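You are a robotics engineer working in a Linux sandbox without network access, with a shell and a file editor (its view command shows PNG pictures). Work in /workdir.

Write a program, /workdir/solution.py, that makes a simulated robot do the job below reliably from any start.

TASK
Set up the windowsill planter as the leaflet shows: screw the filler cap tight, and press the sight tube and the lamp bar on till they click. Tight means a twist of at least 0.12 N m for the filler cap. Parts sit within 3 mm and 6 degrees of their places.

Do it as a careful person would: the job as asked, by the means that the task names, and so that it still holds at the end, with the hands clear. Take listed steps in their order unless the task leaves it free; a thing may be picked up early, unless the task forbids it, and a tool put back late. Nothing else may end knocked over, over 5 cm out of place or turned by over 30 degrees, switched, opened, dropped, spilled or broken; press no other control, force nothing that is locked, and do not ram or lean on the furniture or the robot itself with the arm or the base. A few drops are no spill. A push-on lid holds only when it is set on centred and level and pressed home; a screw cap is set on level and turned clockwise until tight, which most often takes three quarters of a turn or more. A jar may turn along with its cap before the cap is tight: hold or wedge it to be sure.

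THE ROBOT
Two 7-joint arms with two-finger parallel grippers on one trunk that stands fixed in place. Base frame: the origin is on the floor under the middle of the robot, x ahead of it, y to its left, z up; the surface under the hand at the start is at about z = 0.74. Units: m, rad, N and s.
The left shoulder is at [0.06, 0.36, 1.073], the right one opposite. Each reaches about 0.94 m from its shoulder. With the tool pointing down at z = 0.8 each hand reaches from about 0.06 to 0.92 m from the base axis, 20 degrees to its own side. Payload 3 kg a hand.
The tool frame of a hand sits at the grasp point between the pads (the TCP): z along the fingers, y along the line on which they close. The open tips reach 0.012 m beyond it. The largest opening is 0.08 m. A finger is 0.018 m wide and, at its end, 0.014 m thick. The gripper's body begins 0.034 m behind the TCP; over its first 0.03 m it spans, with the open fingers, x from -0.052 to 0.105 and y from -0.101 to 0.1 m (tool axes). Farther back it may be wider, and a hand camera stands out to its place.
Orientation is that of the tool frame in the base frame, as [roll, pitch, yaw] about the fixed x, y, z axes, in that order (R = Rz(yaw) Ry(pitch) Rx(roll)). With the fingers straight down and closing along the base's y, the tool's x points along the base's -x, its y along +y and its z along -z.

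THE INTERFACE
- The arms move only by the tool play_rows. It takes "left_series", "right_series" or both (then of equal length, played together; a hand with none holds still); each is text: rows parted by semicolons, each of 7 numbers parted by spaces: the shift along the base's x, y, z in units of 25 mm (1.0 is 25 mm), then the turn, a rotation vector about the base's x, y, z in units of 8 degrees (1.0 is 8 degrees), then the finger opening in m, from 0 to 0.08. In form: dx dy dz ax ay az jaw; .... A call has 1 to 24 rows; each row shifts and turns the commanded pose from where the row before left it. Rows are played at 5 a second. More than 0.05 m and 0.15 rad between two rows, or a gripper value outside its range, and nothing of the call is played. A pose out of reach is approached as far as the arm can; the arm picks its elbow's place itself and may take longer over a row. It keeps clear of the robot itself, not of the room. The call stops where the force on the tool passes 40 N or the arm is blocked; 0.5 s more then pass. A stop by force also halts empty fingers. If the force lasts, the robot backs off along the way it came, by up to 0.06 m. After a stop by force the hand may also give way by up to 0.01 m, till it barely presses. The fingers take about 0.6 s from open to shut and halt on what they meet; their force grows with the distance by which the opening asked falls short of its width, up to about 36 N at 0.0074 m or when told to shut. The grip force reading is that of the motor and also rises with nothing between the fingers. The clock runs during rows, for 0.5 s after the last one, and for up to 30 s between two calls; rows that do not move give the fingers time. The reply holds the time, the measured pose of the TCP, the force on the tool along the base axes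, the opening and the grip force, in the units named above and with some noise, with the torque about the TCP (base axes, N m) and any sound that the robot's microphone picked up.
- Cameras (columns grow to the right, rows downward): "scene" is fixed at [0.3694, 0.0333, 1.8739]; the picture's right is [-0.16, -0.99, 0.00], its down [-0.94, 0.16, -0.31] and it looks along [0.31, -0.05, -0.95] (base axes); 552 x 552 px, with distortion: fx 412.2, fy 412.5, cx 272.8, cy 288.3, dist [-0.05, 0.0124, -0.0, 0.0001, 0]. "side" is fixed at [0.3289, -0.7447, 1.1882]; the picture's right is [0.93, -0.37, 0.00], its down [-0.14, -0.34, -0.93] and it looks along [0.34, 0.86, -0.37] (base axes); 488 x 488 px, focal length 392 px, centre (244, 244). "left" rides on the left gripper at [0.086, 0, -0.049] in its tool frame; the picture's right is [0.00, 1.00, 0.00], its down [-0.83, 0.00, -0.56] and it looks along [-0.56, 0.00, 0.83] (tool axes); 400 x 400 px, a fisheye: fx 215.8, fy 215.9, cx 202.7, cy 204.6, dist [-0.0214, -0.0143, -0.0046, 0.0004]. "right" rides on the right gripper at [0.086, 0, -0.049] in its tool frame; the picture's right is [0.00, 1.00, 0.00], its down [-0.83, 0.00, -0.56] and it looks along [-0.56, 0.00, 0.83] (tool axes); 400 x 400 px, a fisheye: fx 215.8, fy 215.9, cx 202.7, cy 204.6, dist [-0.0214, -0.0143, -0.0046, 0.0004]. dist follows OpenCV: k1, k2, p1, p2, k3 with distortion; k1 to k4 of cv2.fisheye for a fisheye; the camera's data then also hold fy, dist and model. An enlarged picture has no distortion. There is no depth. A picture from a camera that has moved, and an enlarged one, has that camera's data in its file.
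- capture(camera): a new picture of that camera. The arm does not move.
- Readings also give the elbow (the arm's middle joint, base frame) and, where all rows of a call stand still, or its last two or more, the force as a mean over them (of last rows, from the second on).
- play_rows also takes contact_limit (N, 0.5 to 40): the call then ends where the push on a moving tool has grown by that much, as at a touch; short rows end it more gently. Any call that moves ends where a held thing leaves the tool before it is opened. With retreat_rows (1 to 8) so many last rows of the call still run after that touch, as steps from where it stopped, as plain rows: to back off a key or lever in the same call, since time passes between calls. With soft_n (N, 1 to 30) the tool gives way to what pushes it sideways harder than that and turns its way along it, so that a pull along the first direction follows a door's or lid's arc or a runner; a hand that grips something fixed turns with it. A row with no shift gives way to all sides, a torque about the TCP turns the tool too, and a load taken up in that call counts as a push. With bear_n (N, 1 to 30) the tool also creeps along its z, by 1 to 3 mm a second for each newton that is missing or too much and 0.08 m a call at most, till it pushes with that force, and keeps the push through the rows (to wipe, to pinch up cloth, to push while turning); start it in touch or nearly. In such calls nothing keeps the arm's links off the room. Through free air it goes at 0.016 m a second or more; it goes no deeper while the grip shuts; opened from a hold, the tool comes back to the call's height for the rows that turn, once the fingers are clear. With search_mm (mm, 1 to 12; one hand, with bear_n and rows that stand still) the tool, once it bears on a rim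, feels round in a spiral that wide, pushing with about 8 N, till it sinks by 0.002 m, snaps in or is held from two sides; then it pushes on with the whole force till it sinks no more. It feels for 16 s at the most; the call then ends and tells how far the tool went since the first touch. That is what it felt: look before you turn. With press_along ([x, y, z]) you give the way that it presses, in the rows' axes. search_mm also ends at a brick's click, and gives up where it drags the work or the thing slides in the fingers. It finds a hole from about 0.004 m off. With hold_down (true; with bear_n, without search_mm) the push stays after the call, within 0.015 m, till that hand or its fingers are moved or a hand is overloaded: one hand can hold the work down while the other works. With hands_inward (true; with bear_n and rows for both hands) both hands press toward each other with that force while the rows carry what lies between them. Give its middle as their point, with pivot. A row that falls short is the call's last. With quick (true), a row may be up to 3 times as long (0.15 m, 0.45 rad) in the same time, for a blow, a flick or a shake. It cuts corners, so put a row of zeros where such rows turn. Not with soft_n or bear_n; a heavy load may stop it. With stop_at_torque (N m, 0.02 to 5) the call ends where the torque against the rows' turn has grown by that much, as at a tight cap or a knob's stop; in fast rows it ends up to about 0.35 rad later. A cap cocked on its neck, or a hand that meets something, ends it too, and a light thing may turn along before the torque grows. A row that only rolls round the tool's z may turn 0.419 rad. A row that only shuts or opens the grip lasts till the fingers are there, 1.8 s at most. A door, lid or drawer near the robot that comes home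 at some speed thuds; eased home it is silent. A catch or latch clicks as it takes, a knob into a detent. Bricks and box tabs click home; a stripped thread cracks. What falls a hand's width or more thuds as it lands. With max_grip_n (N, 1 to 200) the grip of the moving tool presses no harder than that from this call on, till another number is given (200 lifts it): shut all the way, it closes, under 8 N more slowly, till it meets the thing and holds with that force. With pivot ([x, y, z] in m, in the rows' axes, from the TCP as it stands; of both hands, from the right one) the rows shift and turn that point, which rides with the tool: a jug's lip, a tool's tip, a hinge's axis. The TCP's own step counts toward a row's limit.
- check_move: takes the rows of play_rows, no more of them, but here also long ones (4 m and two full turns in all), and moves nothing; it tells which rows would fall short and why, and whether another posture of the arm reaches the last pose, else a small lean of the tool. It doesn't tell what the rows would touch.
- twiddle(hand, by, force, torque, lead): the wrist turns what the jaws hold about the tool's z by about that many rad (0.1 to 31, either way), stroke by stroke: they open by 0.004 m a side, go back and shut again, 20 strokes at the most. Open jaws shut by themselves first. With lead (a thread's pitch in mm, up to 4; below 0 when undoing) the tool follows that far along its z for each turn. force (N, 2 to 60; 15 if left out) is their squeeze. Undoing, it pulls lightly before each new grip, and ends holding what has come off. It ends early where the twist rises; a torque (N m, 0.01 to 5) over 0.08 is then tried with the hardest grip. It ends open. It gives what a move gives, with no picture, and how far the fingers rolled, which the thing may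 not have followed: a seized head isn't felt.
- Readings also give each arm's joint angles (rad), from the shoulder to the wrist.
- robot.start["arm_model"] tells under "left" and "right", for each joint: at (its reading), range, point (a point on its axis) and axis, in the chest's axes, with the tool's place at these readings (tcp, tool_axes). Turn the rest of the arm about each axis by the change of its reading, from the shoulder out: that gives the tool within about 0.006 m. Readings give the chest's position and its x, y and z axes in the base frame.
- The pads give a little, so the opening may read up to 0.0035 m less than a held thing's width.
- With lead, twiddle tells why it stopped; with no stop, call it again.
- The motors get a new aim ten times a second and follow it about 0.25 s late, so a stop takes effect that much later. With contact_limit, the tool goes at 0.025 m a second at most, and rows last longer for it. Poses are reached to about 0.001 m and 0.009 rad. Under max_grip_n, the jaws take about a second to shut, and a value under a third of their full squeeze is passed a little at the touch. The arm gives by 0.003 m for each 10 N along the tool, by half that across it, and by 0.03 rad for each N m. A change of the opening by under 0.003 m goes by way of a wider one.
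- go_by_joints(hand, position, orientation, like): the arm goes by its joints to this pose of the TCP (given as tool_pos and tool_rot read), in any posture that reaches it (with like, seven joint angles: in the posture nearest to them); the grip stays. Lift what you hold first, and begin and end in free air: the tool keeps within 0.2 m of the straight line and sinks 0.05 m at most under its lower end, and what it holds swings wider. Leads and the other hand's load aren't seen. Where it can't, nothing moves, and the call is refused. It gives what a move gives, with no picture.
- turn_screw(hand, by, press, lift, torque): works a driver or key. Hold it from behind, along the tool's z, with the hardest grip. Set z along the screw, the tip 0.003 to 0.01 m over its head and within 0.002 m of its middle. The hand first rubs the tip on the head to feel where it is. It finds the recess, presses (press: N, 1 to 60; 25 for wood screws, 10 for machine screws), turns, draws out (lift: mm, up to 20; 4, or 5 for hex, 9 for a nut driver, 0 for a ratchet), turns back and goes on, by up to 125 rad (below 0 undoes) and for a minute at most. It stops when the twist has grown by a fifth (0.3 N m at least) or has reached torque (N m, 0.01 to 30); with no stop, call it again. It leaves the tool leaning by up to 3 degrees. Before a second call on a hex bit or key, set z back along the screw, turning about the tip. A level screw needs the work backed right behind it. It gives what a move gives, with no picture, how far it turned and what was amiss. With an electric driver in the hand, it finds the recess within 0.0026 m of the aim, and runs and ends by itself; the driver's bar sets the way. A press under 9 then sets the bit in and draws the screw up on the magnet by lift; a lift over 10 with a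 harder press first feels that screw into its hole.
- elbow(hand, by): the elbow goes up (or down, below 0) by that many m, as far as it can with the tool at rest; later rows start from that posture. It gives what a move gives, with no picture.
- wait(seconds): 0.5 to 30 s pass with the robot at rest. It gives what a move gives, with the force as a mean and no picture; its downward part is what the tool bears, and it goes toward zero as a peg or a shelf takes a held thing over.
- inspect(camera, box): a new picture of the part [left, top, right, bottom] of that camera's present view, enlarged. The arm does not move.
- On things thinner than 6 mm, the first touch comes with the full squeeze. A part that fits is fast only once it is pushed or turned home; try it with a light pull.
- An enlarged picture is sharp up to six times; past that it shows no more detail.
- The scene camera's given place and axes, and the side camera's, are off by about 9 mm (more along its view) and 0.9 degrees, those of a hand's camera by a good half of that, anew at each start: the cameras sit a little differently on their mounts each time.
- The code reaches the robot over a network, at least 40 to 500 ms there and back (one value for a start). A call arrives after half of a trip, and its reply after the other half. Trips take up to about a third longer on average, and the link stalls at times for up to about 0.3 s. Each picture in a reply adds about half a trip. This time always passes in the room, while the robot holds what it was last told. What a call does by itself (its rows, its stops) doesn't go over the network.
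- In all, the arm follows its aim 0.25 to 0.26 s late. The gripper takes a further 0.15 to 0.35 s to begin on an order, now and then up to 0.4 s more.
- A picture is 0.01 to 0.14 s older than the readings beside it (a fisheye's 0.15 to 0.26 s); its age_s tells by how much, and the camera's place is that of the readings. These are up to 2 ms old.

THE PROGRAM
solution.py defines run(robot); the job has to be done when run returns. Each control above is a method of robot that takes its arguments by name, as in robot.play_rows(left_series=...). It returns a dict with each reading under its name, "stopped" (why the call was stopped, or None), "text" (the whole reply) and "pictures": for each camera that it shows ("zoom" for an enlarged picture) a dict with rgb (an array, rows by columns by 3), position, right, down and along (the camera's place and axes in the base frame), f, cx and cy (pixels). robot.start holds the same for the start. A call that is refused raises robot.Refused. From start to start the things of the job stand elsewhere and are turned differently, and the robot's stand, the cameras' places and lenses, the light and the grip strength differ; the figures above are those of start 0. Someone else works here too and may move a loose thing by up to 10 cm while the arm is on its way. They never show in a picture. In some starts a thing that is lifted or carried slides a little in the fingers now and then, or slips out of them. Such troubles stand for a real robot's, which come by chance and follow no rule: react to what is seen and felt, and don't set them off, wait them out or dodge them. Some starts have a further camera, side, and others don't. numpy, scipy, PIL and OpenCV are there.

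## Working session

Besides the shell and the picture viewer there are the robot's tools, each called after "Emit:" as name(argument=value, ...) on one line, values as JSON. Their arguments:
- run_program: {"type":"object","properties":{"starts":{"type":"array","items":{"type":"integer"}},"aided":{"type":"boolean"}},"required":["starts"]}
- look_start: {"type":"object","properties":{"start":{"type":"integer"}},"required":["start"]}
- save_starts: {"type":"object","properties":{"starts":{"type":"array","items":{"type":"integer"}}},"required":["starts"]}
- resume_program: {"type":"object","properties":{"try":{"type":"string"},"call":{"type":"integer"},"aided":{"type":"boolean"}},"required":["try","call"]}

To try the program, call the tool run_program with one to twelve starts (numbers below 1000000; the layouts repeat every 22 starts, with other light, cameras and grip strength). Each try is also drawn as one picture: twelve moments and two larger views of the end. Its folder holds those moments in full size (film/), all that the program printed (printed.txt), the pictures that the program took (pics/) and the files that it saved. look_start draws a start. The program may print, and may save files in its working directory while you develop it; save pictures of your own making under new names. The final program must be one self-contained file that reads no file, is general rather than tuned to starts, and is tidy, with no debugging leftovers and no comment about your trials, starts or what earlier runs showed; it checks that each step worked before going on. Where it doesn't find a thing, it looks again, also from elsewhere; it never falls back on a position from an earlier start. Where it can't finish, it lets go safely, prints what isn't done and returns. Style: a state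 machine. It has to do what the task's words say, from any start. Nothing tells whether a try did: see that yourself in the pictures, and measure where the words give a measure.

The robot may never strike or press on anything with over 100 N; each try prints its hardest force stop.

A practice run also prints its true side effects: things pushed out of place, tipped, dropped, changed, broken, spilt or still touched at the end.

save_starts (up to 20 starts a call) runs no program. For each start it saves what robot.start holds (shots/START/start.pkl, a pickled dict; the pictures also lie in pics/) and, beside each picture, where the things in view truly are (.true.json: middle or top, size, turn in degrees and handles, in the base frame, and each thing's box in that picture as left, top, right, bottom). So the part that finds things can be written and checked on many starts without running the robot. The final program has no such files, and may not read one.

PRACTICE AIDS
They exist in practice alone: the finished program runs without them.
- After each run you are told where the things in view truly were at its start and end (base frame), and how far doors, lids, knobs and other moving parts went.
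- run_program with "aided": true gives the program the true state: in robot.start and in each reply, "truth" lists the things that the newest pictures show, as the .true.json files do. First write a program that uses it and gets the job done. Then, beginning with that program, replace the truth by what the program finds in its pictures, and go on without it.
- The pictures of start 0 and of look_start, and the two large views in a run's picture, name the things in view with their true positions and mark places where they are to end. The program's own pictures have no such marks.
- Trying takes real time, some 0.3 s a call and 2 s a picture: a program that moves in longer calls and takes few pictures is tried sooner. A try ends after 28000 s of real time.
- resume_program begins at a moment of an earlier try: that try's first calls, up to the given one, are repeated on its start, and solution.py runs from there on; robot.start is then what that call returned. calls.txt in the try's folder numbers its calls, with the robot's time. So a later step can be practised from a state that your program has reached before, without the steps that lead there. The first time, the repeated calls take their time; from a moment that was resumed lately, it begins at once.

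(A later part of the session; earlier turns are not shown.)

```bash
cd /workdir; cat tmp/lib.py tmp/t_cal7.py tmp/t_flip.py tmp/t_mt.py tmp/t_post.py tmp/t_plan.py; cat runs/024_start59/log.txt | cut -c1-170 | head -90
```

```text
import pickle,glob,json,sys,time,os
os.chdir('/workdir'); sys.path.insert(0,'tmp')
from mont import mont
for _f in sorted(glob.glob('dev/[a-f]_*.py')): exec(compile(open(_f).read(),_f,'exec'))
np.set_printoptions(suppress=True,precision=2,linewidth=170)
SETS={22:'019',34:'020',36:'020',38:'020',43:'020'}
def data(s):
    D=pickle.load(open(f'runs/{SETS[s]}_start{s}/data.pkl','rb'))
    for d in D: d['pic']['rgb']=cv2.imdecode(d['jpg'],1)
    return D
def load(f):
    d=json.load(open(f[:-4]+'.json')); d['rgb']=cv2.imread(f)[:,:,::-1].copy(); return d
def kind_of(t): return t['name'].split()[-1]
def true_frame(t):
    f=upright(*t['centre'][:2],t['foot_top_z'][0],np.radians(t['yaw']))
    return f@Frame(vec(0,-.0126,0)) if kind_of(t)=='tank' else f
def draw(v,items,k=2):
    im=cv2.resize(v.rgb[:,:,::-1].astype(np.uint8),None,fx=k,fy=k,interpolation=cv2.INTER_CUBIC)
    for solids,f in items:
        for u in outline(v,solids,f)[1]: cv2.circle(im,tuple(np.round(((u+.5)*k-.5)*16).astype(int).tolist()),10,(0,255,255),-1,cv2.LINE_AA,4)
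    return im
def views_of(ds,mount=np.zeros(6)):
    out=[]
    for d in ds:
        v=View(d['pic'],mount); v.screens=[(s,Frame(*d['tool'])@BACKWARD) for s in finger_blocks(round(1000*d["width"]))+HAND_BODY]; out.append(v)
    return out
def calib(D,hand,show=False):
    tank=[true_frame(t) for t in D[0]['truth'] if kind_of(t)=='tank'][0]
    V=views_of([d for d in D if d['tag']=='cal' and d['hand']==hand]); S=SHAPES['tank']; fs=[]
    for v in V:
        f,sc=match(v,S,tank,each_of(freedoms(.02,.02,yaw=.05))); f,su=refine([v],S,f,freedoms(.01,.01,.01,.02,.02,.05)); fs.append(f)
    m=np.zeros(6); f,su=refine(V,S,fs[0].raised(TABLE-fs[0].p[2]) if 0 else upright(*fs[0].p[:2],TABLE,fs[0].yaw),freedoms(.02,.02,yaw=.05),fs,m)
    if show: print(hand,'mount',m*1000,'tank err',(f.p-tank.p)*1000,'yaw %.2f'%np.degrees(f.yaw),'sup %.2f'%su)
    return m,f,V
def mounts(s):
    fn=f'tmp/mount{s}.pkl'
    if not os.path.exists(fn):
        D=data(s); S=SHAPES['tank']; out={}
        tank=[true_frame(t) for t in D[0]['truth'] if kind_of(t)=='tank'][0]
        for h in HANDS:
            m,f,V=calib(D,h)
            W=[v for v in views_of([d for d in D if d['tag']=='wide' and d['hand']==h],m) if len(outline(v,S,f)[0])>150]
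            for _ in range(2): f,su=refine(V+W,S,f,freedoms(.02,.02,yaw=.05),None,m)
            out[h]=(m,f.p-tank.p)
        pickle.dump(out,open(fn,'wb'))
    return pickle.load(open(fn,'rb'))
def crop(v,f,S,size=400):
    px=outline(v,S,f)[1]
    if not len(px): return np.zeros((size,size,3),np.uint8)
    c=(px.min(0)+px.max(0))/2; r=(px.max(0)-px.min(0)).max()*.6+4; k=size/2/r
    M=np.array([[k,0,size/2-k*c[0]],[0,k,size/2-k*c[1]]]); im=cv2.warpAffine(v.rgb[:,:,::-1].astype(np.uint8),M,(size,size),flags=cv2.INTER_CUBIC)
    for u in px[::2]: cv2.circle(im,tuple(np.round((M@[*u,1])*16).astype(int).tolist()),12,(0,255,255),-1,cv2.LINE_AA,4)
    return im
import tab
TILES=[22,34,36,38,43,25,26,27,29,37,41]
def folder(s): return f"runs/{'019' if s==22 else '020'}_start{s}"
def tiles(s): return [load(f) for f in sorted(glob.glob(folder(s)+'/pics/*_zoom.png'))[:6]]
def scene_of(s): return load(sorted(glob.glob(folder(s)+'/pics/*_scene.png'))[1])
def truth_of(s):
    if s in SETS: return data(s)[0]['truth']
    return tab.truth(s%22)
from t_cal6 import *
M={}
for s in (44,48,49,51,53,55,59,60,64,65):
  for hand in HANDS:
    run=f'024_start{s}'; V,T=calviews(run,hand); d=delta(V); fixed(V,0,0); S=SHAPES['tank']
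    white=unit(np.median(sample(V[0].smooth,V[0].project(T.out(SKIN['tank']*(.7,.5,1)))[None])[0],0))
    W=[tinted(v,white) for v in V]; m,f=fit_mount(W,S[:1],T); m0=m.copy()
    f,su=refine(V+W,S,f,freedoms(f,x=.02,y=.02,yaw=.05),None,m)
    for v in V: v.camera=v.given.nudged(m)
    print(s,hand[0],(1000*m0).round(1),(1000*m).round(1),'sup %.2f'%refine(V,S,f,1e-6*np.eye(6))[1],(1000*(f.p-T.p)[:2]).round(1),quality(later(run,hand,d),m),white/white[1])
    M[s,hand[0]]=(m,d,white)
pickle.dump(M,open('tmp/mounts24.pkl','wb'))
from fits import *
for s in (44,48,49,51,53,55,58,59,60,61,64,65):
    run=f'024_start{s}'; F=[f for f in fits(run) if f['who'] in('fit_mount','<listcomp>')]
    if s==44: print(Counter(f['who'] for f in fits(run)), picture(run,F[0]['views'][0]['number']), F[0]['views'][0]['meta']['position'], json.load(open(picture(run,F[0]['views'][0]['number'])[:-4]+'.json'))['position'])
    for hand in HANDS[::-1]:
        vs={f['views'][0]['number']:f['views'][0] for f in F if hand in picture(run,f['views'][0]['number'])}
        V=[view(run,v) for v in vs.values()]
        T=true_frame([t for v in V for t in v.truth if kind_of(t)=='tank'][0]); T=upright(*T.p[:2],TABLE,T.yaw)
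        m,f=fit_mount(V,SHAPES['tank'][::2],T@HALF_TURN); f=f@HALF_TURN
        out=[]
        for g in (f,f@HALF_TURN):
            sc=[]
            for v in V:
                w=copy.copy(v); w.screens=v.screens+[(SHAPES['tank'][0],g)]
                n=len(outline(w,SHAPES['tank'][1:2],g)[0])
                sc.append(match(w,SHAPES['tank'][1:2],g,freedoms(g,x=.001,y=.001))[1])
            out.append(np.array(sc))
        print(s,hand,len(V),'err',1000*(f.p-T.p)[:2],'true %.2f flipped %.2f'%(out[0].sum(),out[1].sum()),out[0],1000*m)
from t_cal6 import *
M=pickle.load(open('tmp/mounts24.pkl','rb'))
def hand_of(run,n):
    for l in open(f'runs/{run}/calls.log'):
        if l.startswith('%d '%(n-1)): return l.split()[5]
def recal(run,f):
    m,d,white=M[int(run.split('start')[1]),hand_of(run,f['views'][0]['number'])]; vs=[view(run,v) for v in f['views']]
    for v in vs: v.given=v.given.moved(-d); v.camera=v.given.nudged(m)
    return vs,white
if __name__=='__main__':
  R={}
  for s in (44,49,51,53,55,59,60,65):
    run=f'024_start{s}'; n=0
    for f in fits(run):
        if f['who']!='measure_tank' or len(f['views'])>1 or f['support']<.3: continue
        vs,white=recal(run,f); S=[solid(x) for x in f['solids']]; T=true_frame([t for t in vs[0].truth if kind_of(t)=='tank'][0]); g=Frame(*f['frame'])
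        row=[]
        for name,views in (('plain',vs),('tint',[tinted(vs[0],white)]),('both',[tinted(vs[0],white)]+vs)):
            o,su=locate(views,S,g,f['ways'],f['slack']); yaw=wrap(o.yaw-T.yaw,np.pi)
            e=1000*(o.p-T.p); R.setdefault(name,[]).append((*e,1000*.124*yaw,su)); row.append('%s %.2f'%(np.array([*e,124*yaw]).round(1),su))
        if max(np.abs(R[k][-1][:2]).max() for k in R)>2 or min(R[k][-1][4] for k in R)<.6: print(s,vs[0].number,len(outline(vs[0],S,g)[0]),*row)
  for k,v in R.items(): v=np.array(v); print(k,len(v),'rms',np.sqrt((v**2).mean(0)),'sup',np.percentile(v[:,4],[0,5,50]))
from fits import *
import re
def survey_views(run,k=0):
    fs=sorted(index(run).items()); i=[j for j,(n,f) in enumerate(fs) if 'scene' in f][k]
    return [View(load(f)) for n,f in fs[i:i+7]]
def overhead(run,k=0,drift=np.zeros(3)):
    V=survey_views(run,k)
    for v in V: v.camera=v.camera.moved(drift)
    return Overhead(V,wood_colour(V[1:4]),(0.24,-0.62),(1.15,0.78))
def drift_of(run):
    l=[l for l in open(f'runs/{run}/log.txt') if 'drift' in l][0]; return vec(*map(float,re.search(r'drift \[([^\]]*)\]',l).group(1).split()))/1000
def first_truth(run):
    out={}
    for f in fits(run)[:45]:
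        for t in f['views'][0]['truth']: out.setdefault((t['name'],tuple(np.round(t['centre'][:2],2))),t)
    return list(out.values())
if __name__=='__main__':
  ims=[]
  for s in (44,48,49,51,53,55,58,59,60,61,64,65):
    run=f'024_start{s}'; O=overhead(run,0,drift_of(run)); T=[true_frame(t) for t in first_truth(run) if kind_of(t)=='post'][0]
    c=O.search('post',standing('post'),lambda f:norm((f.p-T.p)[:2])<.15,5)
    print(s,' '.join('%.2f%s'%(w,(1000*(f.p-T.p))[:2].round()) for w,f in c))
    px=O.project(T.out((0,0,.1))).astype(int); im=draw(O,[(SHAPES['post'],c[0][1])],3); ims.append(cv2.getRectSubPix(im,(450,450),(3.*px[0],3.*px[1])))
    if s==44: cv2.imwrite('tmp/m2.png',O.rgb[:,:,::-1])
  sheet(ims,4,size=400)
exec(open('/workdir/tmp/lib.py').read())
def seat(at,z): return Frame(vec(*at,z)/1000)
STEPS=[("float",seat(WELL,5)),("deck",seat((0,0),55)),("cap",seat(NECK,65)),("tube",seat(WELL,65)),*[(k,seat(HOLES[i],z)) for k,z in(("pot",33),("seedling",36),("dome",65)) for i in(1,0,2)],("post",seat(SOCKET,5)),("bar",seat((0,28.8),195))]
class Rb: pass
for s in map(int,sys.argv[1:]):
    rb=Rb(); rb.start=pickle.load(open(f'shots/{s}/start.pkl','rb')); arms=[Arm(rb,h) for h in HANDS]; t0=time.time()
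    T=[Thing(kind_of(t),true_frame(t)) for t in tab.truth(s)]; g=lambda k:[t for t in T if t.kind==k]; tank=g('tank')[0]; b=g('bar')[0].frame.p; loose=[t for t in T if t is not tank]
    T+=[Thing('leaflet',standing('leaflet')[1].moved(vec(b[0]+.175,b[1]+.38,0))),Thing('wall',upright(b[0]+.37,0,TABLE,-np.pi/2)),Thing('blue tray',upright(b[0]-.005,b[1]+.075,TABLE)),Thing('yellow tray',upright(b[0]+.005,b[1]+.74,TABLE))]
    T0=[Thing(t.kind,t.frame) for t in T]; O=Rb(); O.bare=lambda p:p[:,1].min()>b[1]-.08 and not any(t.near(p.mean(0),.03) for t in T0 if 'tray' in t.kind)
    out=[]
    for k,st in STEPS:
      goal=tank.frame@st
      for n in range(4):
        P=plan_step(arms,[t for t in loose if t.kind==k],goal,T,loose,O)
        if not P and k in('cap','tube'):
            pl=[t for t in T if t is tank or (t.kind in('float','deck','cap') and t not in loose)]; part=[t for t in loose if t.kind==k][0]; D=plan_drag(arms,part,goal,[t for t in T if t is not part],pl)
            if D:
                sh=D.goal.p-D.part.frame.p; out.append('DRAG%s'%(sh*1000)); goal=goal.moved(sh)
                for t in pl: t.frame=t.frame.moved(sh)
                continue
        if not P: part=[t for t in loose if t.kind==k][0]; out.append(k[:2]+'-NONE(%.2f,%.2f)'%tuple(part.frame.p[:2])); part.frame=goal; loose.remove(part); break
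        a=P.arm; lean=np.arcsin((about_z(-P.pick.heading)@P.pick.frame.R)[0,2]); P.part.frame=P.place.frame@P.load.frame
        if P.worth<2.4 or not (P.purpose=='seat') or abs(lean)>.3: out.append('%s%s%s%s%s'%(P.part.kind[:3],a.name[0].upper(),'%+.2f'%-lean if abs(lean)>.1 else '','(%.1f%s)'%(P.worth,'n'*(P.opening-HANDLING[P.part.kind].width<10)),'' if (P.purpose=='seat') else '>%.2f,%.2f'%tuple(P.part.frame.p[:2])))
        if a is not arms[0]: arms.reverse()
        if (P.purpose=='seat'): loose.remove(P.part); break
    print(s,'%.0fs'%(time.time()-t0),' '.join(out),flush=True)
survey t=0 #0 cpu 0 float
  found leaf(0.85,0.00) yell(0.67,0.32) blue(0.67,-0.31) wall(1.04,0.00) deck(0.67,0.37) bar(0.67,-0.38) pot(0.77,0.12) pot(0.64,0.23) pot(0.72,0.25) floa(0.52,0.11) cap(
calibrate t=7 #9 cpu 7 float
  mount right [  1.9  -0.4 -15.2   9.9   1.6  -9.2] drift [-6. 33.  0.] err [0.  0.3 0.5] tilt 0.0/0 yaw 0.4
calibrate t=54 #23 cpu 12 float
  mount left [ 4.2  1.7 -8.   3.5 -1.7  2. ] drift [-6. 33.  0.] err [-0.1 -0.5  0.5] tilt 0.0/0 yaw 0.4
calibrate t=103 #39 cpu 18 float
  mount left [ 4.2  1.7 -8.   3.5 -1.7  2. ] drift [-6. 33.  0.] err [-0.1 -0.5  0.5] tilt 0.0/0 yaw 0.4
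choose t=103 #39 cpu 18 float
  plan float left worth 3.18 at 0.519,0.144 h -0.35 lean -0.00 -> h -0.12 open 25 
   fit refresh      pot      #[42] sup 0.99 n[82] moved [0.9 5.1 1.1] err [ 0.1  0.3 -0.6] tilt 0.0/0
   fit refresh      float    #[42] sup 0.87 n[119] moved [-0.6  1.9 -3.2] err [ 0.1  0.3 -1.3] tilt 0.0/0
   fit refresh      cap      #[42] sup 0.00 n[0] moved [0. 0. 0.] err [-2.  -3.5  2. ] tilt 0.0/0
   fit refresh      tube     #[42] sup 0.70 n[86] moved [-1.7  4.7 -2.5] err [ 0.5 -0.3 -0.5] tilt 0.0/0
  plan float left worth 3.18 at 0.518,0.146 h -0.35 lean -0.00 -> h -0.12 open 25 
pick t=116 #42 cpu 19 float
   fit pick         float    #[44, 42] sup 0.96 n[246, 120] moved [-0.1  0.4  1.1] err [ 0.   0.6 -0.2] tilt 0.0/0
  width 10.9
align t=141 #57 cpu 19 float
   fit measure_tank tank     #[59] sup 0.76 n[113] moved [-0.2  0.2 -0.3] err [-0.3 -0.3  0.2] tilt 0.0/0 yaw 0.4
   fit see_held     float    #[61] sup 0.99 n[170] moved [ 0.3 -0.1 -0.4] err [ 0.5  0.3 -0.5] tilt 0.3/0
   fit measure_tank tank     #[59, 61] sup 0.78 n[113, 127] moved [ 0.2  0.1 -0.9] err [-0.2 -0.2 -0.4] tilt 0.0/0 yaw 0.4
     #64 the force on the tool changed by as much as was asked; the commanded p   F [-0.3  0.3 -0.9] z0.8127
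  sink short 0.3 try 0 off [-0.5  0.5] F [-0.3  0.3 -0.9]
   fit see_seated   float    #[67] sup 0.82 n[264] moved [-1.2  0.9  1. ] err [ 0.1 -0.2  0. ] tilt 0.1/0
choose t=161 #67 cpu 20 deck
  plan deck left worth 3.18 at 0.666,0.405 h 0.01 lean -0.00 -> h -0.11 open 26 
   fit refresh      deck     #[69] sup 0.93 n[162] moved [0.7 8.  1.2] err [-0.3  0.  -0.8] tilt 0.0/0 yaw 0.1
   fit refresh      pot      #[69] sup 0.91 n[75] moved [ 0.5 -0.6 -1.7] err [ 0.6 -0.3 -2.3] tilt 0.0/0
   fit refresh      pot      #[69] sup 1.00 n[70] moved [ 3.   4.  -1.8] err [ 1.7 -0.7 -3.5] tilt 0.0/0
  plan deck left worth 3.18 at 0.667,0.413 h 0.00 lean -0.00 -> h -0.11 open 26 
pick t=167 #69 cpu 21 deck
   fit pick         deck     #[71, 69] sup 0.86 n[115, 162] moved [ 0.1  0.  -0.1] err [-0.2  0.  -0.9] tilt 0.0/0 yaw 0.1
  width 11.6
align t=192 #84 cpu 21 deck
   fit measure_tank tank     #[87] sup 0.84 n[135] moved [-0.6 -0.9  0.9] err [-0.8 -1.2  1.4] tilt 0.0/0 yaw 0.2
   fit see_held     deck     #[89] sup 0.98 n[82] moved [0.7 0.8 0.1] err [ 0.6 -0.6 -1.2] tilt 1.0/0 yaw 0.0
   fit measure_tank tank     #[87, 89] sup 0.84 n[135, 7] moved [-0.   0.   0.8] err [-0.8 -1.1  1.3] tilt 0.0/0 yaw 0.2
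     #95 the force on the tool changed by as much as was asked; the commanded p   F [-0.3  0.7 -1.8] z0.8201
  sink short -0.9 try 0 off [-0.3 -0.1] F [-0.3  0.7 -1.8]
   fit see_seated   deck     #[98] sup 0.90 n[115] moved [-0.3  0.2 -1.6] err [ 0.5 -0.6 -0.8] tilt 0.5/0 yaw -0.4
choose t=220 #98 cpu 22 cap
  plan cap left worth 2.37 at 0.688,0.151 h 0.70 lean 0.17 -> h -2.91 open 49 
   fit refresh      pot      #[100] sup 1.00 n[78] moved [ 2.6  2.4 -3.5] err [ 0.3 -0.4 -1.2] tilt 0.0/0
   fit refresh      pot      #[100] sup 1.00 n[102] moved [-0.4  0.4  1.4] err [ 0.2  0.1 -0.9] tilt 0.0/0
   fit refresh      pot      #[100] sup 1.00 n[25] moved [-0.8  3.   0.6] err [ 1.   2.2 -2.9] tilt 0.0/0
   fit refresh      cap      #[100] sup 0.96 n[84] moved [ 2.8  3.9 -4.5] err [ 0.9  0.3 -2.5] tilt 0.0/0
  plan cap left worth 2.27 at 0.691,0.155 h -2.09 lean 0.17 -> h -2.91 open 49 
pick t=226 #100 cpu 26 cap
   fit pick         cap      #[103, 100] sup 0.92 n[265, 85] moved [-0.8 -0.5  1.7] err [ 0.  -0.2 -0.8] tilt 0.0/0
  width 34.5
align t=247 #108 cpu 26 cap
   fit measure_tank tank     #[110] sup 0.92 n[62] moved [-0.2  0.5 -1.1] err [-0.1  0.4 -0.6] tilt 0.0/0 yaw 0.6
   fit see_held     cap      #[112] sup 1.00 n[174] moved [0.  0.1 0.4] err [ 0.1  0.4 -0.4] tilt 0.1/0
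   fit measure_tank tank     #[110, 112] sup 0.92 n[62, 6] moved [ 0.   0.  -1.1] err [-0.1  0.4 -0.6] tilt 0.0/0 yaw 0.6
     #118 the force on the tool changed by as much as was asked; the commanded p   F [ 0.2  0.  -0.2] z0.8296
  sink short 0.4 try 0 off [-0.1 -0.3] F [ 0.2  0.  -0.2]
   fit see_seated   cap      #[121] sup 1.00 n[266] moved [ 0.1 -0.4  0.9] err [ 0.   0.1 -0.5] tilt 0.4/0
tighten t=268 #121 cpu 27 tube
   fit measure_tank tank     #[124] sup 0.80 n[84] moved [ 0.4 -0.  -1. ] err [ 0.3  0.4 -0.5] tilt 0.0/0 yaw 0.7
     #203 the torque grew by the amount asked; the commanded pose is now the mea   F [-1.   0.5  1.5] z0.8218
  snug True by 0.161 F [ 0.6 -1.3 14.4] Mz 0.22 z 0.8215
   fit see_seated   cap      #[240] sup 1.00 n[266] moved [ 0.1 -0.3  1.1] err [0.5 0.4 0.1] tilt 0.3/0
   fit measure_tank tank     #[242] sup 0.95 n[111] moved [ 0.6  1.7 -1.8] err [-1.   1.1 -1.3] tilt 0.0/0 yaw -0.0
choose t=525 #242 cpu 30 tube
  plan tube left worth 3.20 at 0.436,0.227 h -0.35 lean -0.00 -> h -0.65 open 44 
   fit refresh      tube     #[244] sup 1.00 n[96] moved [-2.   4.4 -2.7] err [ 0.2 -0.5 -0.7] tilt 0.0/0
  plan tube left worth 3.20 at 0.434,0.231 h -0.35 lean -0.00 -> h -0.65 open 44 
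pick t=530 #244 cpu 31 tube
   fit pick         tube     #[246, 244] sup 0.96 n[264, 96] moved [ 0.6 -0.1 -0. ] err [ 0.8 -0.6 -0.7] tilt 0.0/0
  width 29.0
align t=551 #256 cpu 31 tube
   fit measure_tank tank     #[258] sup 0.76 n[79] moved [-0.   0.4 -1.3] err [-1.   1.5 -0.8] tilt 0.0/0 yaw -0.0
   fit see_held     tube     #[260] sup 1.00 n[163] moved [-0.  1.  0.] err [ 0.7 -1.  -0.1] tilt 0.7/1
   fit measure_tank tank     #[258, 260] sup 0.76 n[79, 23] moved [ 0.1 -0.  -1.2] err [-0.9  1.5 -0.7] tilt 0.0/0 yaw 0.0
     #263 the force on the tool changed by as much as was asked; the commanded p snap  F [ 0.4 -1.   1.3] z0.8441
  sink short 1.0 try 0 off [ 0.6 -0.3] F [ 0.4 -1.   1.3]
   fit see_seated   tube     #[271] sup 0.98 n[264] moved [-0.3  0.5  0.8] err [ 0.1  0.1 -0.4] tilt 0.2/0
choose t=577 #271 cpu 32 pot
  plan pot left worth 3.11 at 0.764,0.156 h -0.35 lean -0.00 -> h -1.34 open 60 
   fit refresh      pot      #[273] sup 1.00 n[114] moved [-0.6  0.   0.7] err [-0.3 -0.3 -0.6] tilt 0.0/0
   fit refresh      pot      #[273] sup 0.96 n[90] moved [ 0.3 -0.7  1.3] err [ 0.4 -0.7  0.4] tilt 0.0/0
   fit refresh      pot      #[273] sup 1.00 n[116] moved [-1.  -2.7  2.8] err [-0.  -0.4 -0. ] tilt 0.0/0
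  plan pot left worth 3.11 at 0.764,0.156 h -0.35 lean -0.00 -> h -1.34 open 60 
pick t=583 #273 cpu 33 pot
   fit pick         pot      #[275, 273] sup 0.99 n[146, 114] moved [-0.   0.2  0.4] err [-0.4 -0.2 -0.2] tilt 0.0/0
  width 45.8
align t=601 #283 cpu 34 pot
   fit measure_tank tank     #[285] sup 0.75 n[103] moved [-0.4  0.1 -1.3] err [-0.2  1.6 -0.8] tilt 0.0/0 yaw -0.4
   fit see_held     pot      #[287] sup 0.98 n[118] moved [-0.1 -0.  -0.2] err [-0.1  0.3 -0.3] tilt 0.2/0
```

View /workdir/start0/pics/000_scene.png

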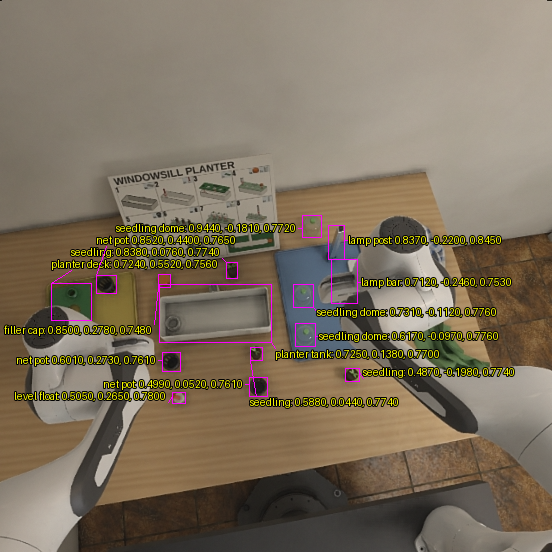

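```bash
cd /workdir; cat tmp/t_cal5.py tmp/t_cal6.py tmp/prof.py; sed -n 90,400p runs/024_start59/log.txt | grep -v refresh | cut -c1-150 | tail -48; sed -n 120,245p runs/024_start59/calls.log | cut -c1-170 | head -70
```

```text
from t_cal3 import *
def fixed(V,run,hand):
    v=V[0]; tools=[w.screens[0][1]@BACKWARD for w in V]
    d=np.mean([w.given.p-t.out(CAMERA_AT) for w,t in zip(V,tools)],0)
    for w in V: w.given=w.given.moved(-d); w.camera=w.given
if __name__=='__main__':
  for s,hand in ((51,'right'),(60,'left'),(61,'left'),(55,'left')):
    V,T=calviews(f'024_start{s}',hand); S=SHAPES['tank'][::2]; fixed(V,0,0)
    frame=T; slack=.03
    fs = [(v, *locate([v], S, frame, freedoms(frame, None, 0.01, 0.01, 0.01, 0.02, 0.02, 0.05), freedoms(frame, x=slack, y=slack, z=slack / 2, yaw=2 * slack))) for v in V]
    print(s,hand,'sup',np.array([f[2] for f in fs]))
    for out in [()]+[(i,) for i in range(7)]:
        t=time.time(); mount=np.zeros(6)
        clear,firsts=zip(*[(v,f) for i,(v,f,su) in enumerate(fs) if i not in out])
        f,su=refine(clear,S,frame,freedoms(frame,x=.02,y=.02,yaw=.05),firsts,mount)
        f,su2=refine(V,S,f,freedoms(frame,x=.02,y=.02,yaw=.05),None,mount)
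        print('  ',out,1000*mount,'%.2f %.2f'%(su,su2),1000*(f.p-T.p)[:2],np.array([refine([w],S,f,1e-6*np.eye(6))[1] for w in V]),'%.1f'%(time.time()-t))
from t_cal5 import *
def tinted(v,white):
    w=copy.copy(v); w.fields={}
    w.rgb,w.smooth=((3*(im-(im@white)[...,None]*white)+60).astype(np.float32) for im in (v.rgb,v.smooth)); return w
def delta(V): return np.mean([w.given.p-(w.screens[0][1]@BACKWARD).out(CAMERA_AT) for w in V],0)
def later(run,hand,d):
    out=[]
    for f in fits(run):
        if f['who']=='pick' and f['support']>.6 and f['kind'] in('pot','dome','cap','tube','float','seedling'):
            L=[l for l in open(f'runs/{run}/calls.log') if l.startswith('%d '%(f['views'][0]['number']-1))][0]
            if L.split()[5]!=hand[0]: continue
            vs=[view(run,v) for v in f['views']]
            for v in vs: v.given=v.given.moved(-d)
            t=nearest(vs[0].truth,f['kind'],f['out'][0]); out.append((vs,f['kind'],true_frame(t)))
    return out[:8]
def quality(cases,mount):
    E=[]
    for vs,kind,T in cases:
        for v in vs: v.camera=v.given.nudged(mount)
        f,su=locate(vs,SHAPES[kind],T,freedoms(T,x=.01,y=.01,z=.01),freedoms(T,x=.005,y=.005)); E.append(1000*(f.p-T.p))
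    E=np.array(E); return 'xy %.1f z %.1f+-%.1f'%(np.sqrt(np.mean(E[:,:2]**2)*2),E[:,2].mean(),E[:,2].std()) if len(E) else ''
if __name__=='__main__':
  for s,hand in ((51,'right'),(60,'left'),(55,'left'),(55,'right'),(44,'left'),(49,'right'),(53,'right'),(59,'right'),(65,'right'),(59,'left')):
    run=f'024_start{s}'; V,T=calviews(run,hand); d=delta(V); fixed(V,0,0); S=SHAPES['tank']; cases=later(run,hand,d)
    def show(name,m,f):
        for v in V: v.camera=v.given.nudged(m)
        print('  %-8s'%name,(1000*m).round(1),'sup %.2f'%refine(V,S,f,1e-6*np.eye(6))[1],(1000*(f.p-T.p)[:2]).round(1),quality(cases,m))
    print(s,hand,len(cases)); m,f=fit_mount(V,S,T); show('plain',m,f)
    for v in V: v.camera=v.given
    white=unit(np.median(sample(V[0].smooth,V[0].project(T.out(SKIN['tank']*(.7,.5,1)))[None])[0],0))
    W=[tinted(v,white) for v in V]; m,f=fit_mount(W,S[:1],T); show('tinted',m,f)
    f,_=refine(V,S,f,freedoms(f,x=.02,y=.02,yaw=.05),None,m); show('both',m,f)
import sys,collections
T=collections.defaultdict(lambda:[0,0,0]); 
for d in sys.argv[1:]:
    t0=0
    for l in open(d+'/calls.log'):
        if not l[0].isdigit(): continue
        w=l.split(); k=w[4]; k='pic' if w[-1] in('capture','inspect') else next((x for x in('settle','bear','travel','park','set_jaw','snug','sink','let_go','pick','tighten') if x in k),k)
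        T[k][0]+=1; T[k][1]+=float(w[1])-t0; T[k][2]+=float(w[3]); t0=float(w[1])
n=len(sys.argv)-1
for k,v in sorted(T.items(),key=lambda x:-x[1][2]): print(k,[round(x/n) for x in v])
print('all',[round(sum(v[i] for v in T.values())/n) for i in range(3)])
     #513 the force on the tool changed by as much as was asked; the commanded p   F [-0.5 -0.4 -1.2] z0.8712
  sink short 0.4 try 0 off [0.1 0.4] F [-0.5 -0.4 -1.2]
   fit see_seated   dome     #[516] sup 1.00 n[265] moved [0.3 0.7 1.4] err [0.6 1.4 1. ] tilt 0.4/0
choose t=1060 #516 cpu 62 dome
  plan dome right worth 3.20 at 0.465,-0.153 h 0.52 lean -0.00 -> h 0.57 open 28 
  plan dome right worth 3.20 at 0.465,-0.153 h 0.52 lean -0.00 -> h 0.57 open 28 
pick t=1065 #518 cpu 63 dome
   fit pick         dome     #[520, 518] sup 0.92 n[265, 177] moved [-1.3 -0.5  2.7] err [ 0.9  2.1 -0. ] tilt 0.0/0
  width 13.5
align t=1087 #531 cpu 64 dome
   fit measure_tank tank     #[533] sup 0.66 n[68] moved [-0.2 -0.4 -1.2] err [ 0.2  2.7 -0.7] tilt 0.0/0 yaw -0.2
   fit see_held     dome     #[535] sup 0.99 n[161] moved [-0.3  0.1  1.1] err [0.6 1.6 0.9] tilt 0.4/0
   fit measure_tank tank     #[533, 535] sup 0.59 n[68, 18] moved [ 0.  -0.1 -1.2] err [ 0.3  2.6 -0.7] tilt 0.0/0 yaw -0.3
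     #541 the force on the tool changed by as much as was asked; the commanded p   F [ 0.4 -0.1  0.3] z0.8710
     #542 the force on the tool changed by as much as was asked; the commanded p   F [ 0.1 -1.2  1.2] z0.8710
  sink short 1.9 try 0 off [0.4 0.3] F [ 0.1 -1.2  1.2]
   fit see_seated   dome     #[545] sup 1.00 n[265] moved [ 0.8 -0.2  1.7] err [0.8 1.4 0.8] tilt 0.4/0
choose t=1114 #545 cpu 65 post
  plan post right worth 3.06 at 0.410,-0.350 h 0.00 lean -0.00 -> h -0.13 open 29 
  plan post right worth 3.06 at 0.408,-0.349 h 0.05 lean -0.00 -> h -0.13 open 29 
pick t=1120 #547 cpu 66 post
   fit pick         post     #[549, 547] sup 0.91 n[246, 165] moved [-0.2  0.   0.8] err [0.6 1.1 0. ] tilt 0.0/0 yaw 0.3
  width 15.4
align t=1145 #562 cpu 66 post
   fit measure_tank tank     #[565] sup 0.94 n[62] moved [ 0.2 -0.6 -1.9] err [ 0.5  2.  -1.4] tilt 0.0/0 yaw -0.3
   fit see_held     post     #[567] sup 0.88 n[186] moved [ 1.   0.3 -1.1] err [-0.2  1.3 -0.7] tilt 0.7/0 yaw 0.3
   fit measure_tank tank     #[565, 567] sup 0.88 n[61, 28] moved [ 0.1  0.2 -1.6] err [ 0.6  2.2 -1.1] tilt 0.0/0 yaw -0.2
     #573 the force on the tool changed by as much as was asked; the commanded p   F [ 0.4 -0.1  0.4] z0.9240
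  sink short 1.0 try 0 off [0.5 0. ] F [ 0.4 -0.1  0.4]
   fit see_seated   post     #[576] sup 0.92 n[245] moved [ 1.  -0.5  0.9] err [ 1.8  0.8 -0.2] tilt 0.2/0 yaw -0.2
choose t=1174 #576 cpu 68 bar
  plan bar right worth 3.13 at 0.662,-0.348 h 1.57 lean -0.00 -> h 1.45 open 36 
  plan bar right worth 3.13 at 0.663,-0.339 h 1.56 lean -0.00 -> h 1.45 open 36 
pick t=1181 #578 cpu 69 bar
   fit pick         bar      #[580, 578] sup 0.85 n[227, 223] moved [-0.3 -5.9  7.5] err [ 0.5  1.  -0.8] tilt 0.0/0 yaw 0.3
  width 21.4
align t=1203 #591 cpu 69 bar
   fit measure_tank tank     #[594] sup 1.00 n[24] moved [-0.1  1.   0.2] err [0.5 2.3 0.7] tilt 0.0/0 yaw -0.1
   fit see_held     bar      #[596] sup 1.00 n[153] moved [-0.5  0.   1. ] err [ 0.1  2.1 -0.2] tilt 0.4/0 yaw -0.3
   fit measure_tank tank     #[594, 596] sup 1.00 n[24, 24] moved [-0.2  0.1 -0.1] err [0.3 2.4 0.4] tilt 0.0/0 yaw -0.1
   fit align        post     #[594] sup 0.87 n[113] moved [0.1 0.1 0. ] err [0.9 1.5 0.4] tilt 0.5/0 yaw -0.1
     #602 the force on the tool changed by as much as was asked; the commanded p snap  F [ 0.2 -1.2 -2.8] z0.9487
  sink short 0.7 try 0 off [ 0.4 -0.6] F [ 0.2 -1.2 -2.8]
   fit see_seated   bar      #[608] sup 0.90 n[227] moved [-0.2 -3.6  0.8] err [0.5 1.4 1.1] tilt 0.1/1 yaw 0.3
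choose t=1233 #608 cpu 71 
finish t=1233 #608 cpu 71 
PRINT The planter is set up.
END t=1239 calls 610 cpu 71
112 254.6 real 2.5 align<state<run<run inspect
113 257.0 real 1.9 go<move<settle<_settled l rows 2 [768.9 -10.8 838.1] h -2.91 F [-0.6  0.1  0.2] M [0.04, 0.02, -0.03] w 34.5  
114 258.4 real 1.2 go<move<settle<_settled l rows 2 [769.2  -9.4 837.8] h -2.90 F [ 0.6 -0.7  0. ] M [-0.04, 0.03, -0.01] w 34.5  
115 259.8 real 1.1 go<move<settle<_settled l rows 2 [768.6  -9.9 839.1] h -2.91 F [ 0.3  0.1 -0.1] M [-0.03, 0.01, 0.01] w 34.5  
116 261.1 real 1.2 go<move<settle<_settled l rows 2 [769.4  -9.4 837.9] h -2.91 F [ 0.3 -0.1  0. ] M [0.02, 0.01, 0.01] w 34.5  
117 262.4 real 1.1 go<move<settle<_settled l rows 2 [768.4  -9.8 837.9] h -2.91 F [-0.1  0.5 -0.1] M [-0.02, 0.04, 0.02] w 34.5  
   settled in 5 goal [768.8  -9.7 838.2] err [-0.5 -0.1 -0.3] rot [ 0.4  2.1 -2.3]
118 264.8 real 2.4 go<sink<_sunk<lower l rows 6 [768.8 -10.  829.6] h -2.91 F [ 0.2  0.  -0.2] M [0.05, 0.02, -0.01] w 34.5 stopped in row 6 (left hand): the force on the
119 266.2 real 1.9 set_jaw<let_go<release<state l rows 1 [768.8 -10.  829.5] h -2.91 F [-0.7  0.4 -0.1] M [-0.01, 0.0, 0.05] w 49.0  
120 268.5 real 1.3 go<move<let_go<release l rows 7 [768.  -10.5 877.7] h -2.90 F [-0.8 -0.3 -0.6] M [0.01, 0.0, -0.01] w 49.0  
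121 268.5 real 1.3 see_seated<check<state<run inspect
122 276.4 real 3.7 go<move<travel<tighten l rows 24 [724.2  13.3 876.7] h -0.04 F [-0.9 -0.1 -0.5] M [0.01, 0.01, 0.01] w 46.2  
123 280.5 real 2.0 go<move<travel<tighten l rows 15 [768.8  -9.9 870.2] h 1.32 F [0.1 0.1 0. ] M [-0.01, 0.0, 0.0] w 46.2  
124 280.5 real 1.7 tighten<state<run<run capture
125 283.0 real 1.1 go<move<settle<_settled l rows 3 [769.   -9.9 847.2] h 1.32 F [-0.3 -0.1  0.5] M [-0.01, -0.01, -0.06] w 46.2  
126 284.4 real 0.8 go<move<settle<_settled l rows 2 [769.5  -9.6 847.4] h 1.32 F [0.  1.2 0.2] M [-0.02, 0.0, 0.0] w 46.2  
   settled in 2 goal [769.3  -9.3 847.3] err [ 0.2 -0.3  0.1] rot [ 1.  -4.   3.2]
127 286.5 real 1.2 go<move<tighten<state l rows 6 [769.   -8.7 822. ] h 1.32 F [-0.2 -0.2 -1.6] M [0.0, 0.01, 0.01] w 46.2  
128 287.6 real 0.7 go<move<tighten<state l rows 1 [769.   -8.8 822.3] h 1.32 F [-0.1  0.2  0.3] M [0.01, 0.02, 0.03] w 46.2  
129 289.0 real 0.8 go<move<settle<_settled l rows 2 [769.   -8.8 822.2] h 1.32 F [ 0.1  0.9 -0.1] M [0.01, 0.0, -0.03] w 46.2  
130 290.4 real 0.8 go<move<settle<_settled l rows 2 [769.   -8.7 822.2] h 1.31 F [0.  0.  0.5] M [0.0, -0.03, 0.01] w 46.2  
131 291.8 real 0.8 go<move<settle<_settled l rows 2 [769.5 -10.2 821.9] h 1.32 F [-0.7 -0.2  0.7] M [-0.01, -0.01, -0.02] w 46.2  
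132 293.2 real 0.8 go<move<settle<_settled l rows 2 [769.3  -8.8 823. ] h 1.32 F [ 0.5 -0.6 -0.5] M [0.0, -0.04, -0.03] w 46.2  
133 294.6 real 0.9 go<move<settle<_settled l rows 2 [769.5  -9.8 822.2] h 1.32 F [ 0.2 -1.5  0.9] M [0.0, -0.03, 0.04] w 46.2  
   settled in 5 goal [769.3  -9.3 822.3] err [ 0.2 -0.5 -0.1] rot [ 0.1  0.4 -1.8]
134 296.3 real 1.3 set_jaw<tighten<state<run l rows 1 [769.4 -10.  822.1] h 1.32 F [-0.1  0.9  0.3] M [0.01, 0.0, 0.04] w 34.6  
135 297.6 real 2.2 go<move<bear<tighten l rows 2 [769.5 -10.1 822.1] h 1.32 F [-0.6  1.5  3.6] M [0.03, 0.01, -0.01] w 34.6  
136 298.9 real 1.7 go<move<bear<tighten l rows 2 [769.7 -10.3 822.1] h 1.32 F [-1.7  0.1  4.5] M [0.0, 0.06, 0.01] w 34.6  
137 300.3 real 1.8 go<move<bear<tighten l rows 2 [769.7 -10.2 822.1] h 1.32 F [ 0.6 -1.7  5.4] M [0.05, 0.08, -0.05] w 34.6  
138 306.2 real 9.0 go<tighten<state<run l rows 24 [769.5  -9.9 821.4] h -0.12 F [-1.1  0.4  6. ] M [0.03, 0.02, 0.02] w 34.6  
139 311.9 real 8.7 go<tighten<state<run l rows 24 [769.6  -9.9 820.8] h -1.55 F [-1.6  0.8  6.3] M [-0.02, 0.06, 0.04] w 34.6  
140 317.7 real 8.4 go<tighten<state<run l rows 24 [769.3  -9.5 820.3] h -2.98 F [-0.3 -0.5  5. ] M [0.0, 0.01, 0.05] w 34.6  
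141 319.0 real 2.2 go<move<bear<tighten l rows 2 [769.3  -9.5 820.3] h -2.98 F [-0.2  0.3  3.7] M [0.01, -0.04, 0.02] w 34.6  
142 320.4 real 1.9 go<move<bear<tighten l rows 2 [769.2  -9.5 820.3] h -2.98 F [ 0.9 -1.3  0.7] M [0.0, 0.03, 0.02] w 34.6  
143 321.9 real 1.4 set_jaw<tighten<state<run l rows 1 [769.3  -9.4 820.3] h -2.98 F [-0.1  1.1 -0.3] M [0.0, 0.01, -0.03] w 45.7  
144 327.6 real 3.2 go<move<tighten<state l rows 24 [769.7  -9.5 823.5] h 0.35 F [-0.9 -0.2  0.1] M [-0.02, 0.02, -0.03] w 45.7  
145 329.9 real 1.4 go<move<tighten<state l rows 7 [769.8 -10.2 823.7] h 1.32 F [-0.5 -0.4  0.4] M [0.04, -0.02, 0.01] w 45.7  
146 331.3 real 0.8 go<move<settle<_settled l rows 2 [769.8 -10.  823.7] h 1.32 F [0.3 0.8 0.3] M [0.01, -0.05, -0.02] w 45.7  
147 332.8 real 0.9 go<move<settle<_settled l rows 2 [769.   -9.3 822.4] h 1.32 F [-0.2 -0.4  0.4] M [0.0, 0.02, -0.02] w 45.7  
   settled in 2 goal [769.3  -9.3 822.3] err [-0.3  0.   0.1] rot [-0.9 -3.5  2.2]
148 334.9 real 2.0 set_jaw<tighten<state<run l rows 1 [769.4  -9.  822.8] h 1.32 F [ 0.2 -0.5  2.8] M [0.0, 0.02, 0.01] w 34.9  
149 336.3 real 2.3 go<move<bear<tighten l rows 2 [769.5  -9.  822.8] h 1.32 F [-0.8 -0.3  3.9] M [0.0, 0.03, -0.02] w 34.9  
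150 337.7 real 1.7 go<move<bear<tighten l rows 2 [769.5  -9.  822.8] h 1.32 F [-2.2  0.7  3. ] M [-0.01, 0.02, -0.03] w 34.9  
151 339.1 real 1.8 go<move<bear<tighten l rows 2 [769.7  -9.2 822.8] h 1.32 F [-1.9  1.   8.3] M [-0.01, 0.05, -0.02] w 34.9  
152 340.4 real 1.8 go<move<bear<tighten l rows 2 [769.6  -9.2 822.8] h 1.32 F [-1.6  0.5  5.9] M [-0.01, 0.02, -0.04] w 34.9  
153 346.2 real 8.0 go<tighten<state<run l rows 24 [769.   -9.2 822. ] h -0.11 F [0.  0.3 5.3] M [0.01, 0.01, 0.03] w 34.9  
154 352.0 real 8.4 go<tighten<state<run l rows 24 [768.9  -9.4 821.6] h -1.54 F [0.1 0.1 4.3] M [-0.01, -0.01, 0.04] w 34.9  
155 357.8 real 8.4 go<tighten<state<run l rows 24 [768.6  -8.9 821.1] h -2.98 F [-0.8  0.3  3.3] M [0.03, 0.01, 0.03] w 34.9  
156 359.1 real 2.1 go<move<bear<tighten l rows 2 [768.6  -8.9 821.1] h -2.98 F [0.7 0.7 3.9] M [0.01, -0.02, -0.01] w 34.9  
157 360.4 real 1.7 go<move<bear<tighten l rows 2 [768.5  -8.9 821.1] h -2.97 F [ 0.7 -0.2  1.1] M [0.03, 0.0, -0.01] w 34.9  
158 362.4 real 1.7 set_jaw<tighten<state<run l rows 1 [768.5  -8.9 822. ] h -2.97 F [-0.6  0.5  0.2] M [0.0, -0.01, 0.0] w 45.7  
159 368.2 real 3.0 go<move<tighten<state l rows 24 [768.8  -9.3 824. ] h 0.35 F [ 0.9  0.1 -0.5] M [-0.02, 0.02, -0.02] w 45.7  
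160 370.6 real 1.5 go<move<tighten<state l rows 7 [769.1  -8.2 824.5] h 1.33 F [ 0.1 -0.8 -0.4] M [0.0, 0.01, 0.04] w 45.7  
161 371.9 real 0.7 go<move<settle<_settled l rows 2 [769.   -8.5 824.9] h 1.32 F [ 0.6 -0.2 -0.4] M [0.02, 0.03, 0.01] w 45.7  
162 373.2 real 0.8 go<move<settle<_settled l rows 2 [769.7  -9.5 822.8] h 1.32 F [0.  0.7 0.5] M [-0.01, 0.03, 0.04] w 45.7  
163 374.6 real 0.8 go<move<settle<_settled l rows 2 [769.6  -9.6 821.2] h 1.32 F [ 0.1  0.1 -0.1] M [0.01, -0.02, 0.01] w 45.7  
164 376.0 real 0.8 go<move<settle<_settled l rows 2 [769.1  -9.3 822.7] h 1.32 F [ 0.7 -0.2  1. ] M [0.01, -0.02, -0.01] w 45.7  
165 377.4 real 0.8 go<move<settle<_settled l rows 2 [769.2  -8.9 822.3] h 1.32 F [ 0.3 -0.6 -0.2] M [-0.01, 0.02, 0.01] w 45.7  
   settled in 5 goal [769.3  -9.3 822.3] err [-0.1  0.4  0. ] rot [ 1.8 -1.1 -3.8]
166 379.4 real 2.7 set_jaw<tighten<state<run l rows 1 [769.3  -9.  822.4] h 1.32 F [ 0.3 -0.4 -1.1] M [0.01, 0.02, -0.02] w 34.7  
167 380.9 real 2.1 go<move<bear<tighten l rows 2 [769.4  -9.1 822.4] h 1.32 F [-1.5  0.9  3.3] M [0.02, 0.04, -0.02] w 34.7  
168 382.2 real 1.9 go<move<bear<tighten l rows 2 [769.6  -9.3 822.4] h 1.32 F [-2.3  0.8  5. ] M [0.03, 0.05, -0.02] w 34.7  
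169 388.1 real 9.9 go<tighten<state<run l rows 24 [768.6 -10.  821.7] h -0.11 F [ 0.1 -0.3  7.4] M [0.03, 0.02, 0.06] w 34.7  
170 393.8 real 9.7 go<tighten<state<run l rows 24 [768.8  -9.9 821.2] h -1.55 F [-0.8 -0.2  4.7] M [-0.01, 0.0, 0.0] w 34.7  
171 399.6 real 9.6 go<tighten<state<run l rows 24 [769.1  -9.8 820.8] h -2.98 F [0.1 0.1 3. ] M [-0.03, -0.01, 0.01] w 34.7  
172 401.0 real 2.3 go<move<bear<tighten l rows 2 [769.1  -9.8 820.8] h -2.98 F [-0.3 -1.   3.4] M [0.02, -0.01, -0.01] w 34.7  
173 402.3 real 1.8 go<move<bear<tighten l rows 2 [769.1  -9.8 820.8] h -2.98 F [-0.1 -0.8  0.2] M [-0.02, 0.0, -0.01] w 34.7  
174 403.6 real 1.6 go<move<bear<tighten l rows 2 [769.1  -9.8 820.8] h -2.98 F [ 0.6  0.9 -0.2] M [-0.01, 0.04, 0.0] w 34.7  
175 405.0 real 1.7 go<move<bear<tighten l rows 2 [769.1  -9.8 820.8] h -2.98 F [-0.9  0.1  2.4] M [0.02, 0.02, 0.05] w 34.7  
176 406.8 real 1.5 set_jaw<tighten<state<run l rows 1 [768.9  -9.6 819.3] h -2.98 F [ 0.1 -0.3 -0.4] M [0.01, 0.01, 0.01] w 45.8  
```

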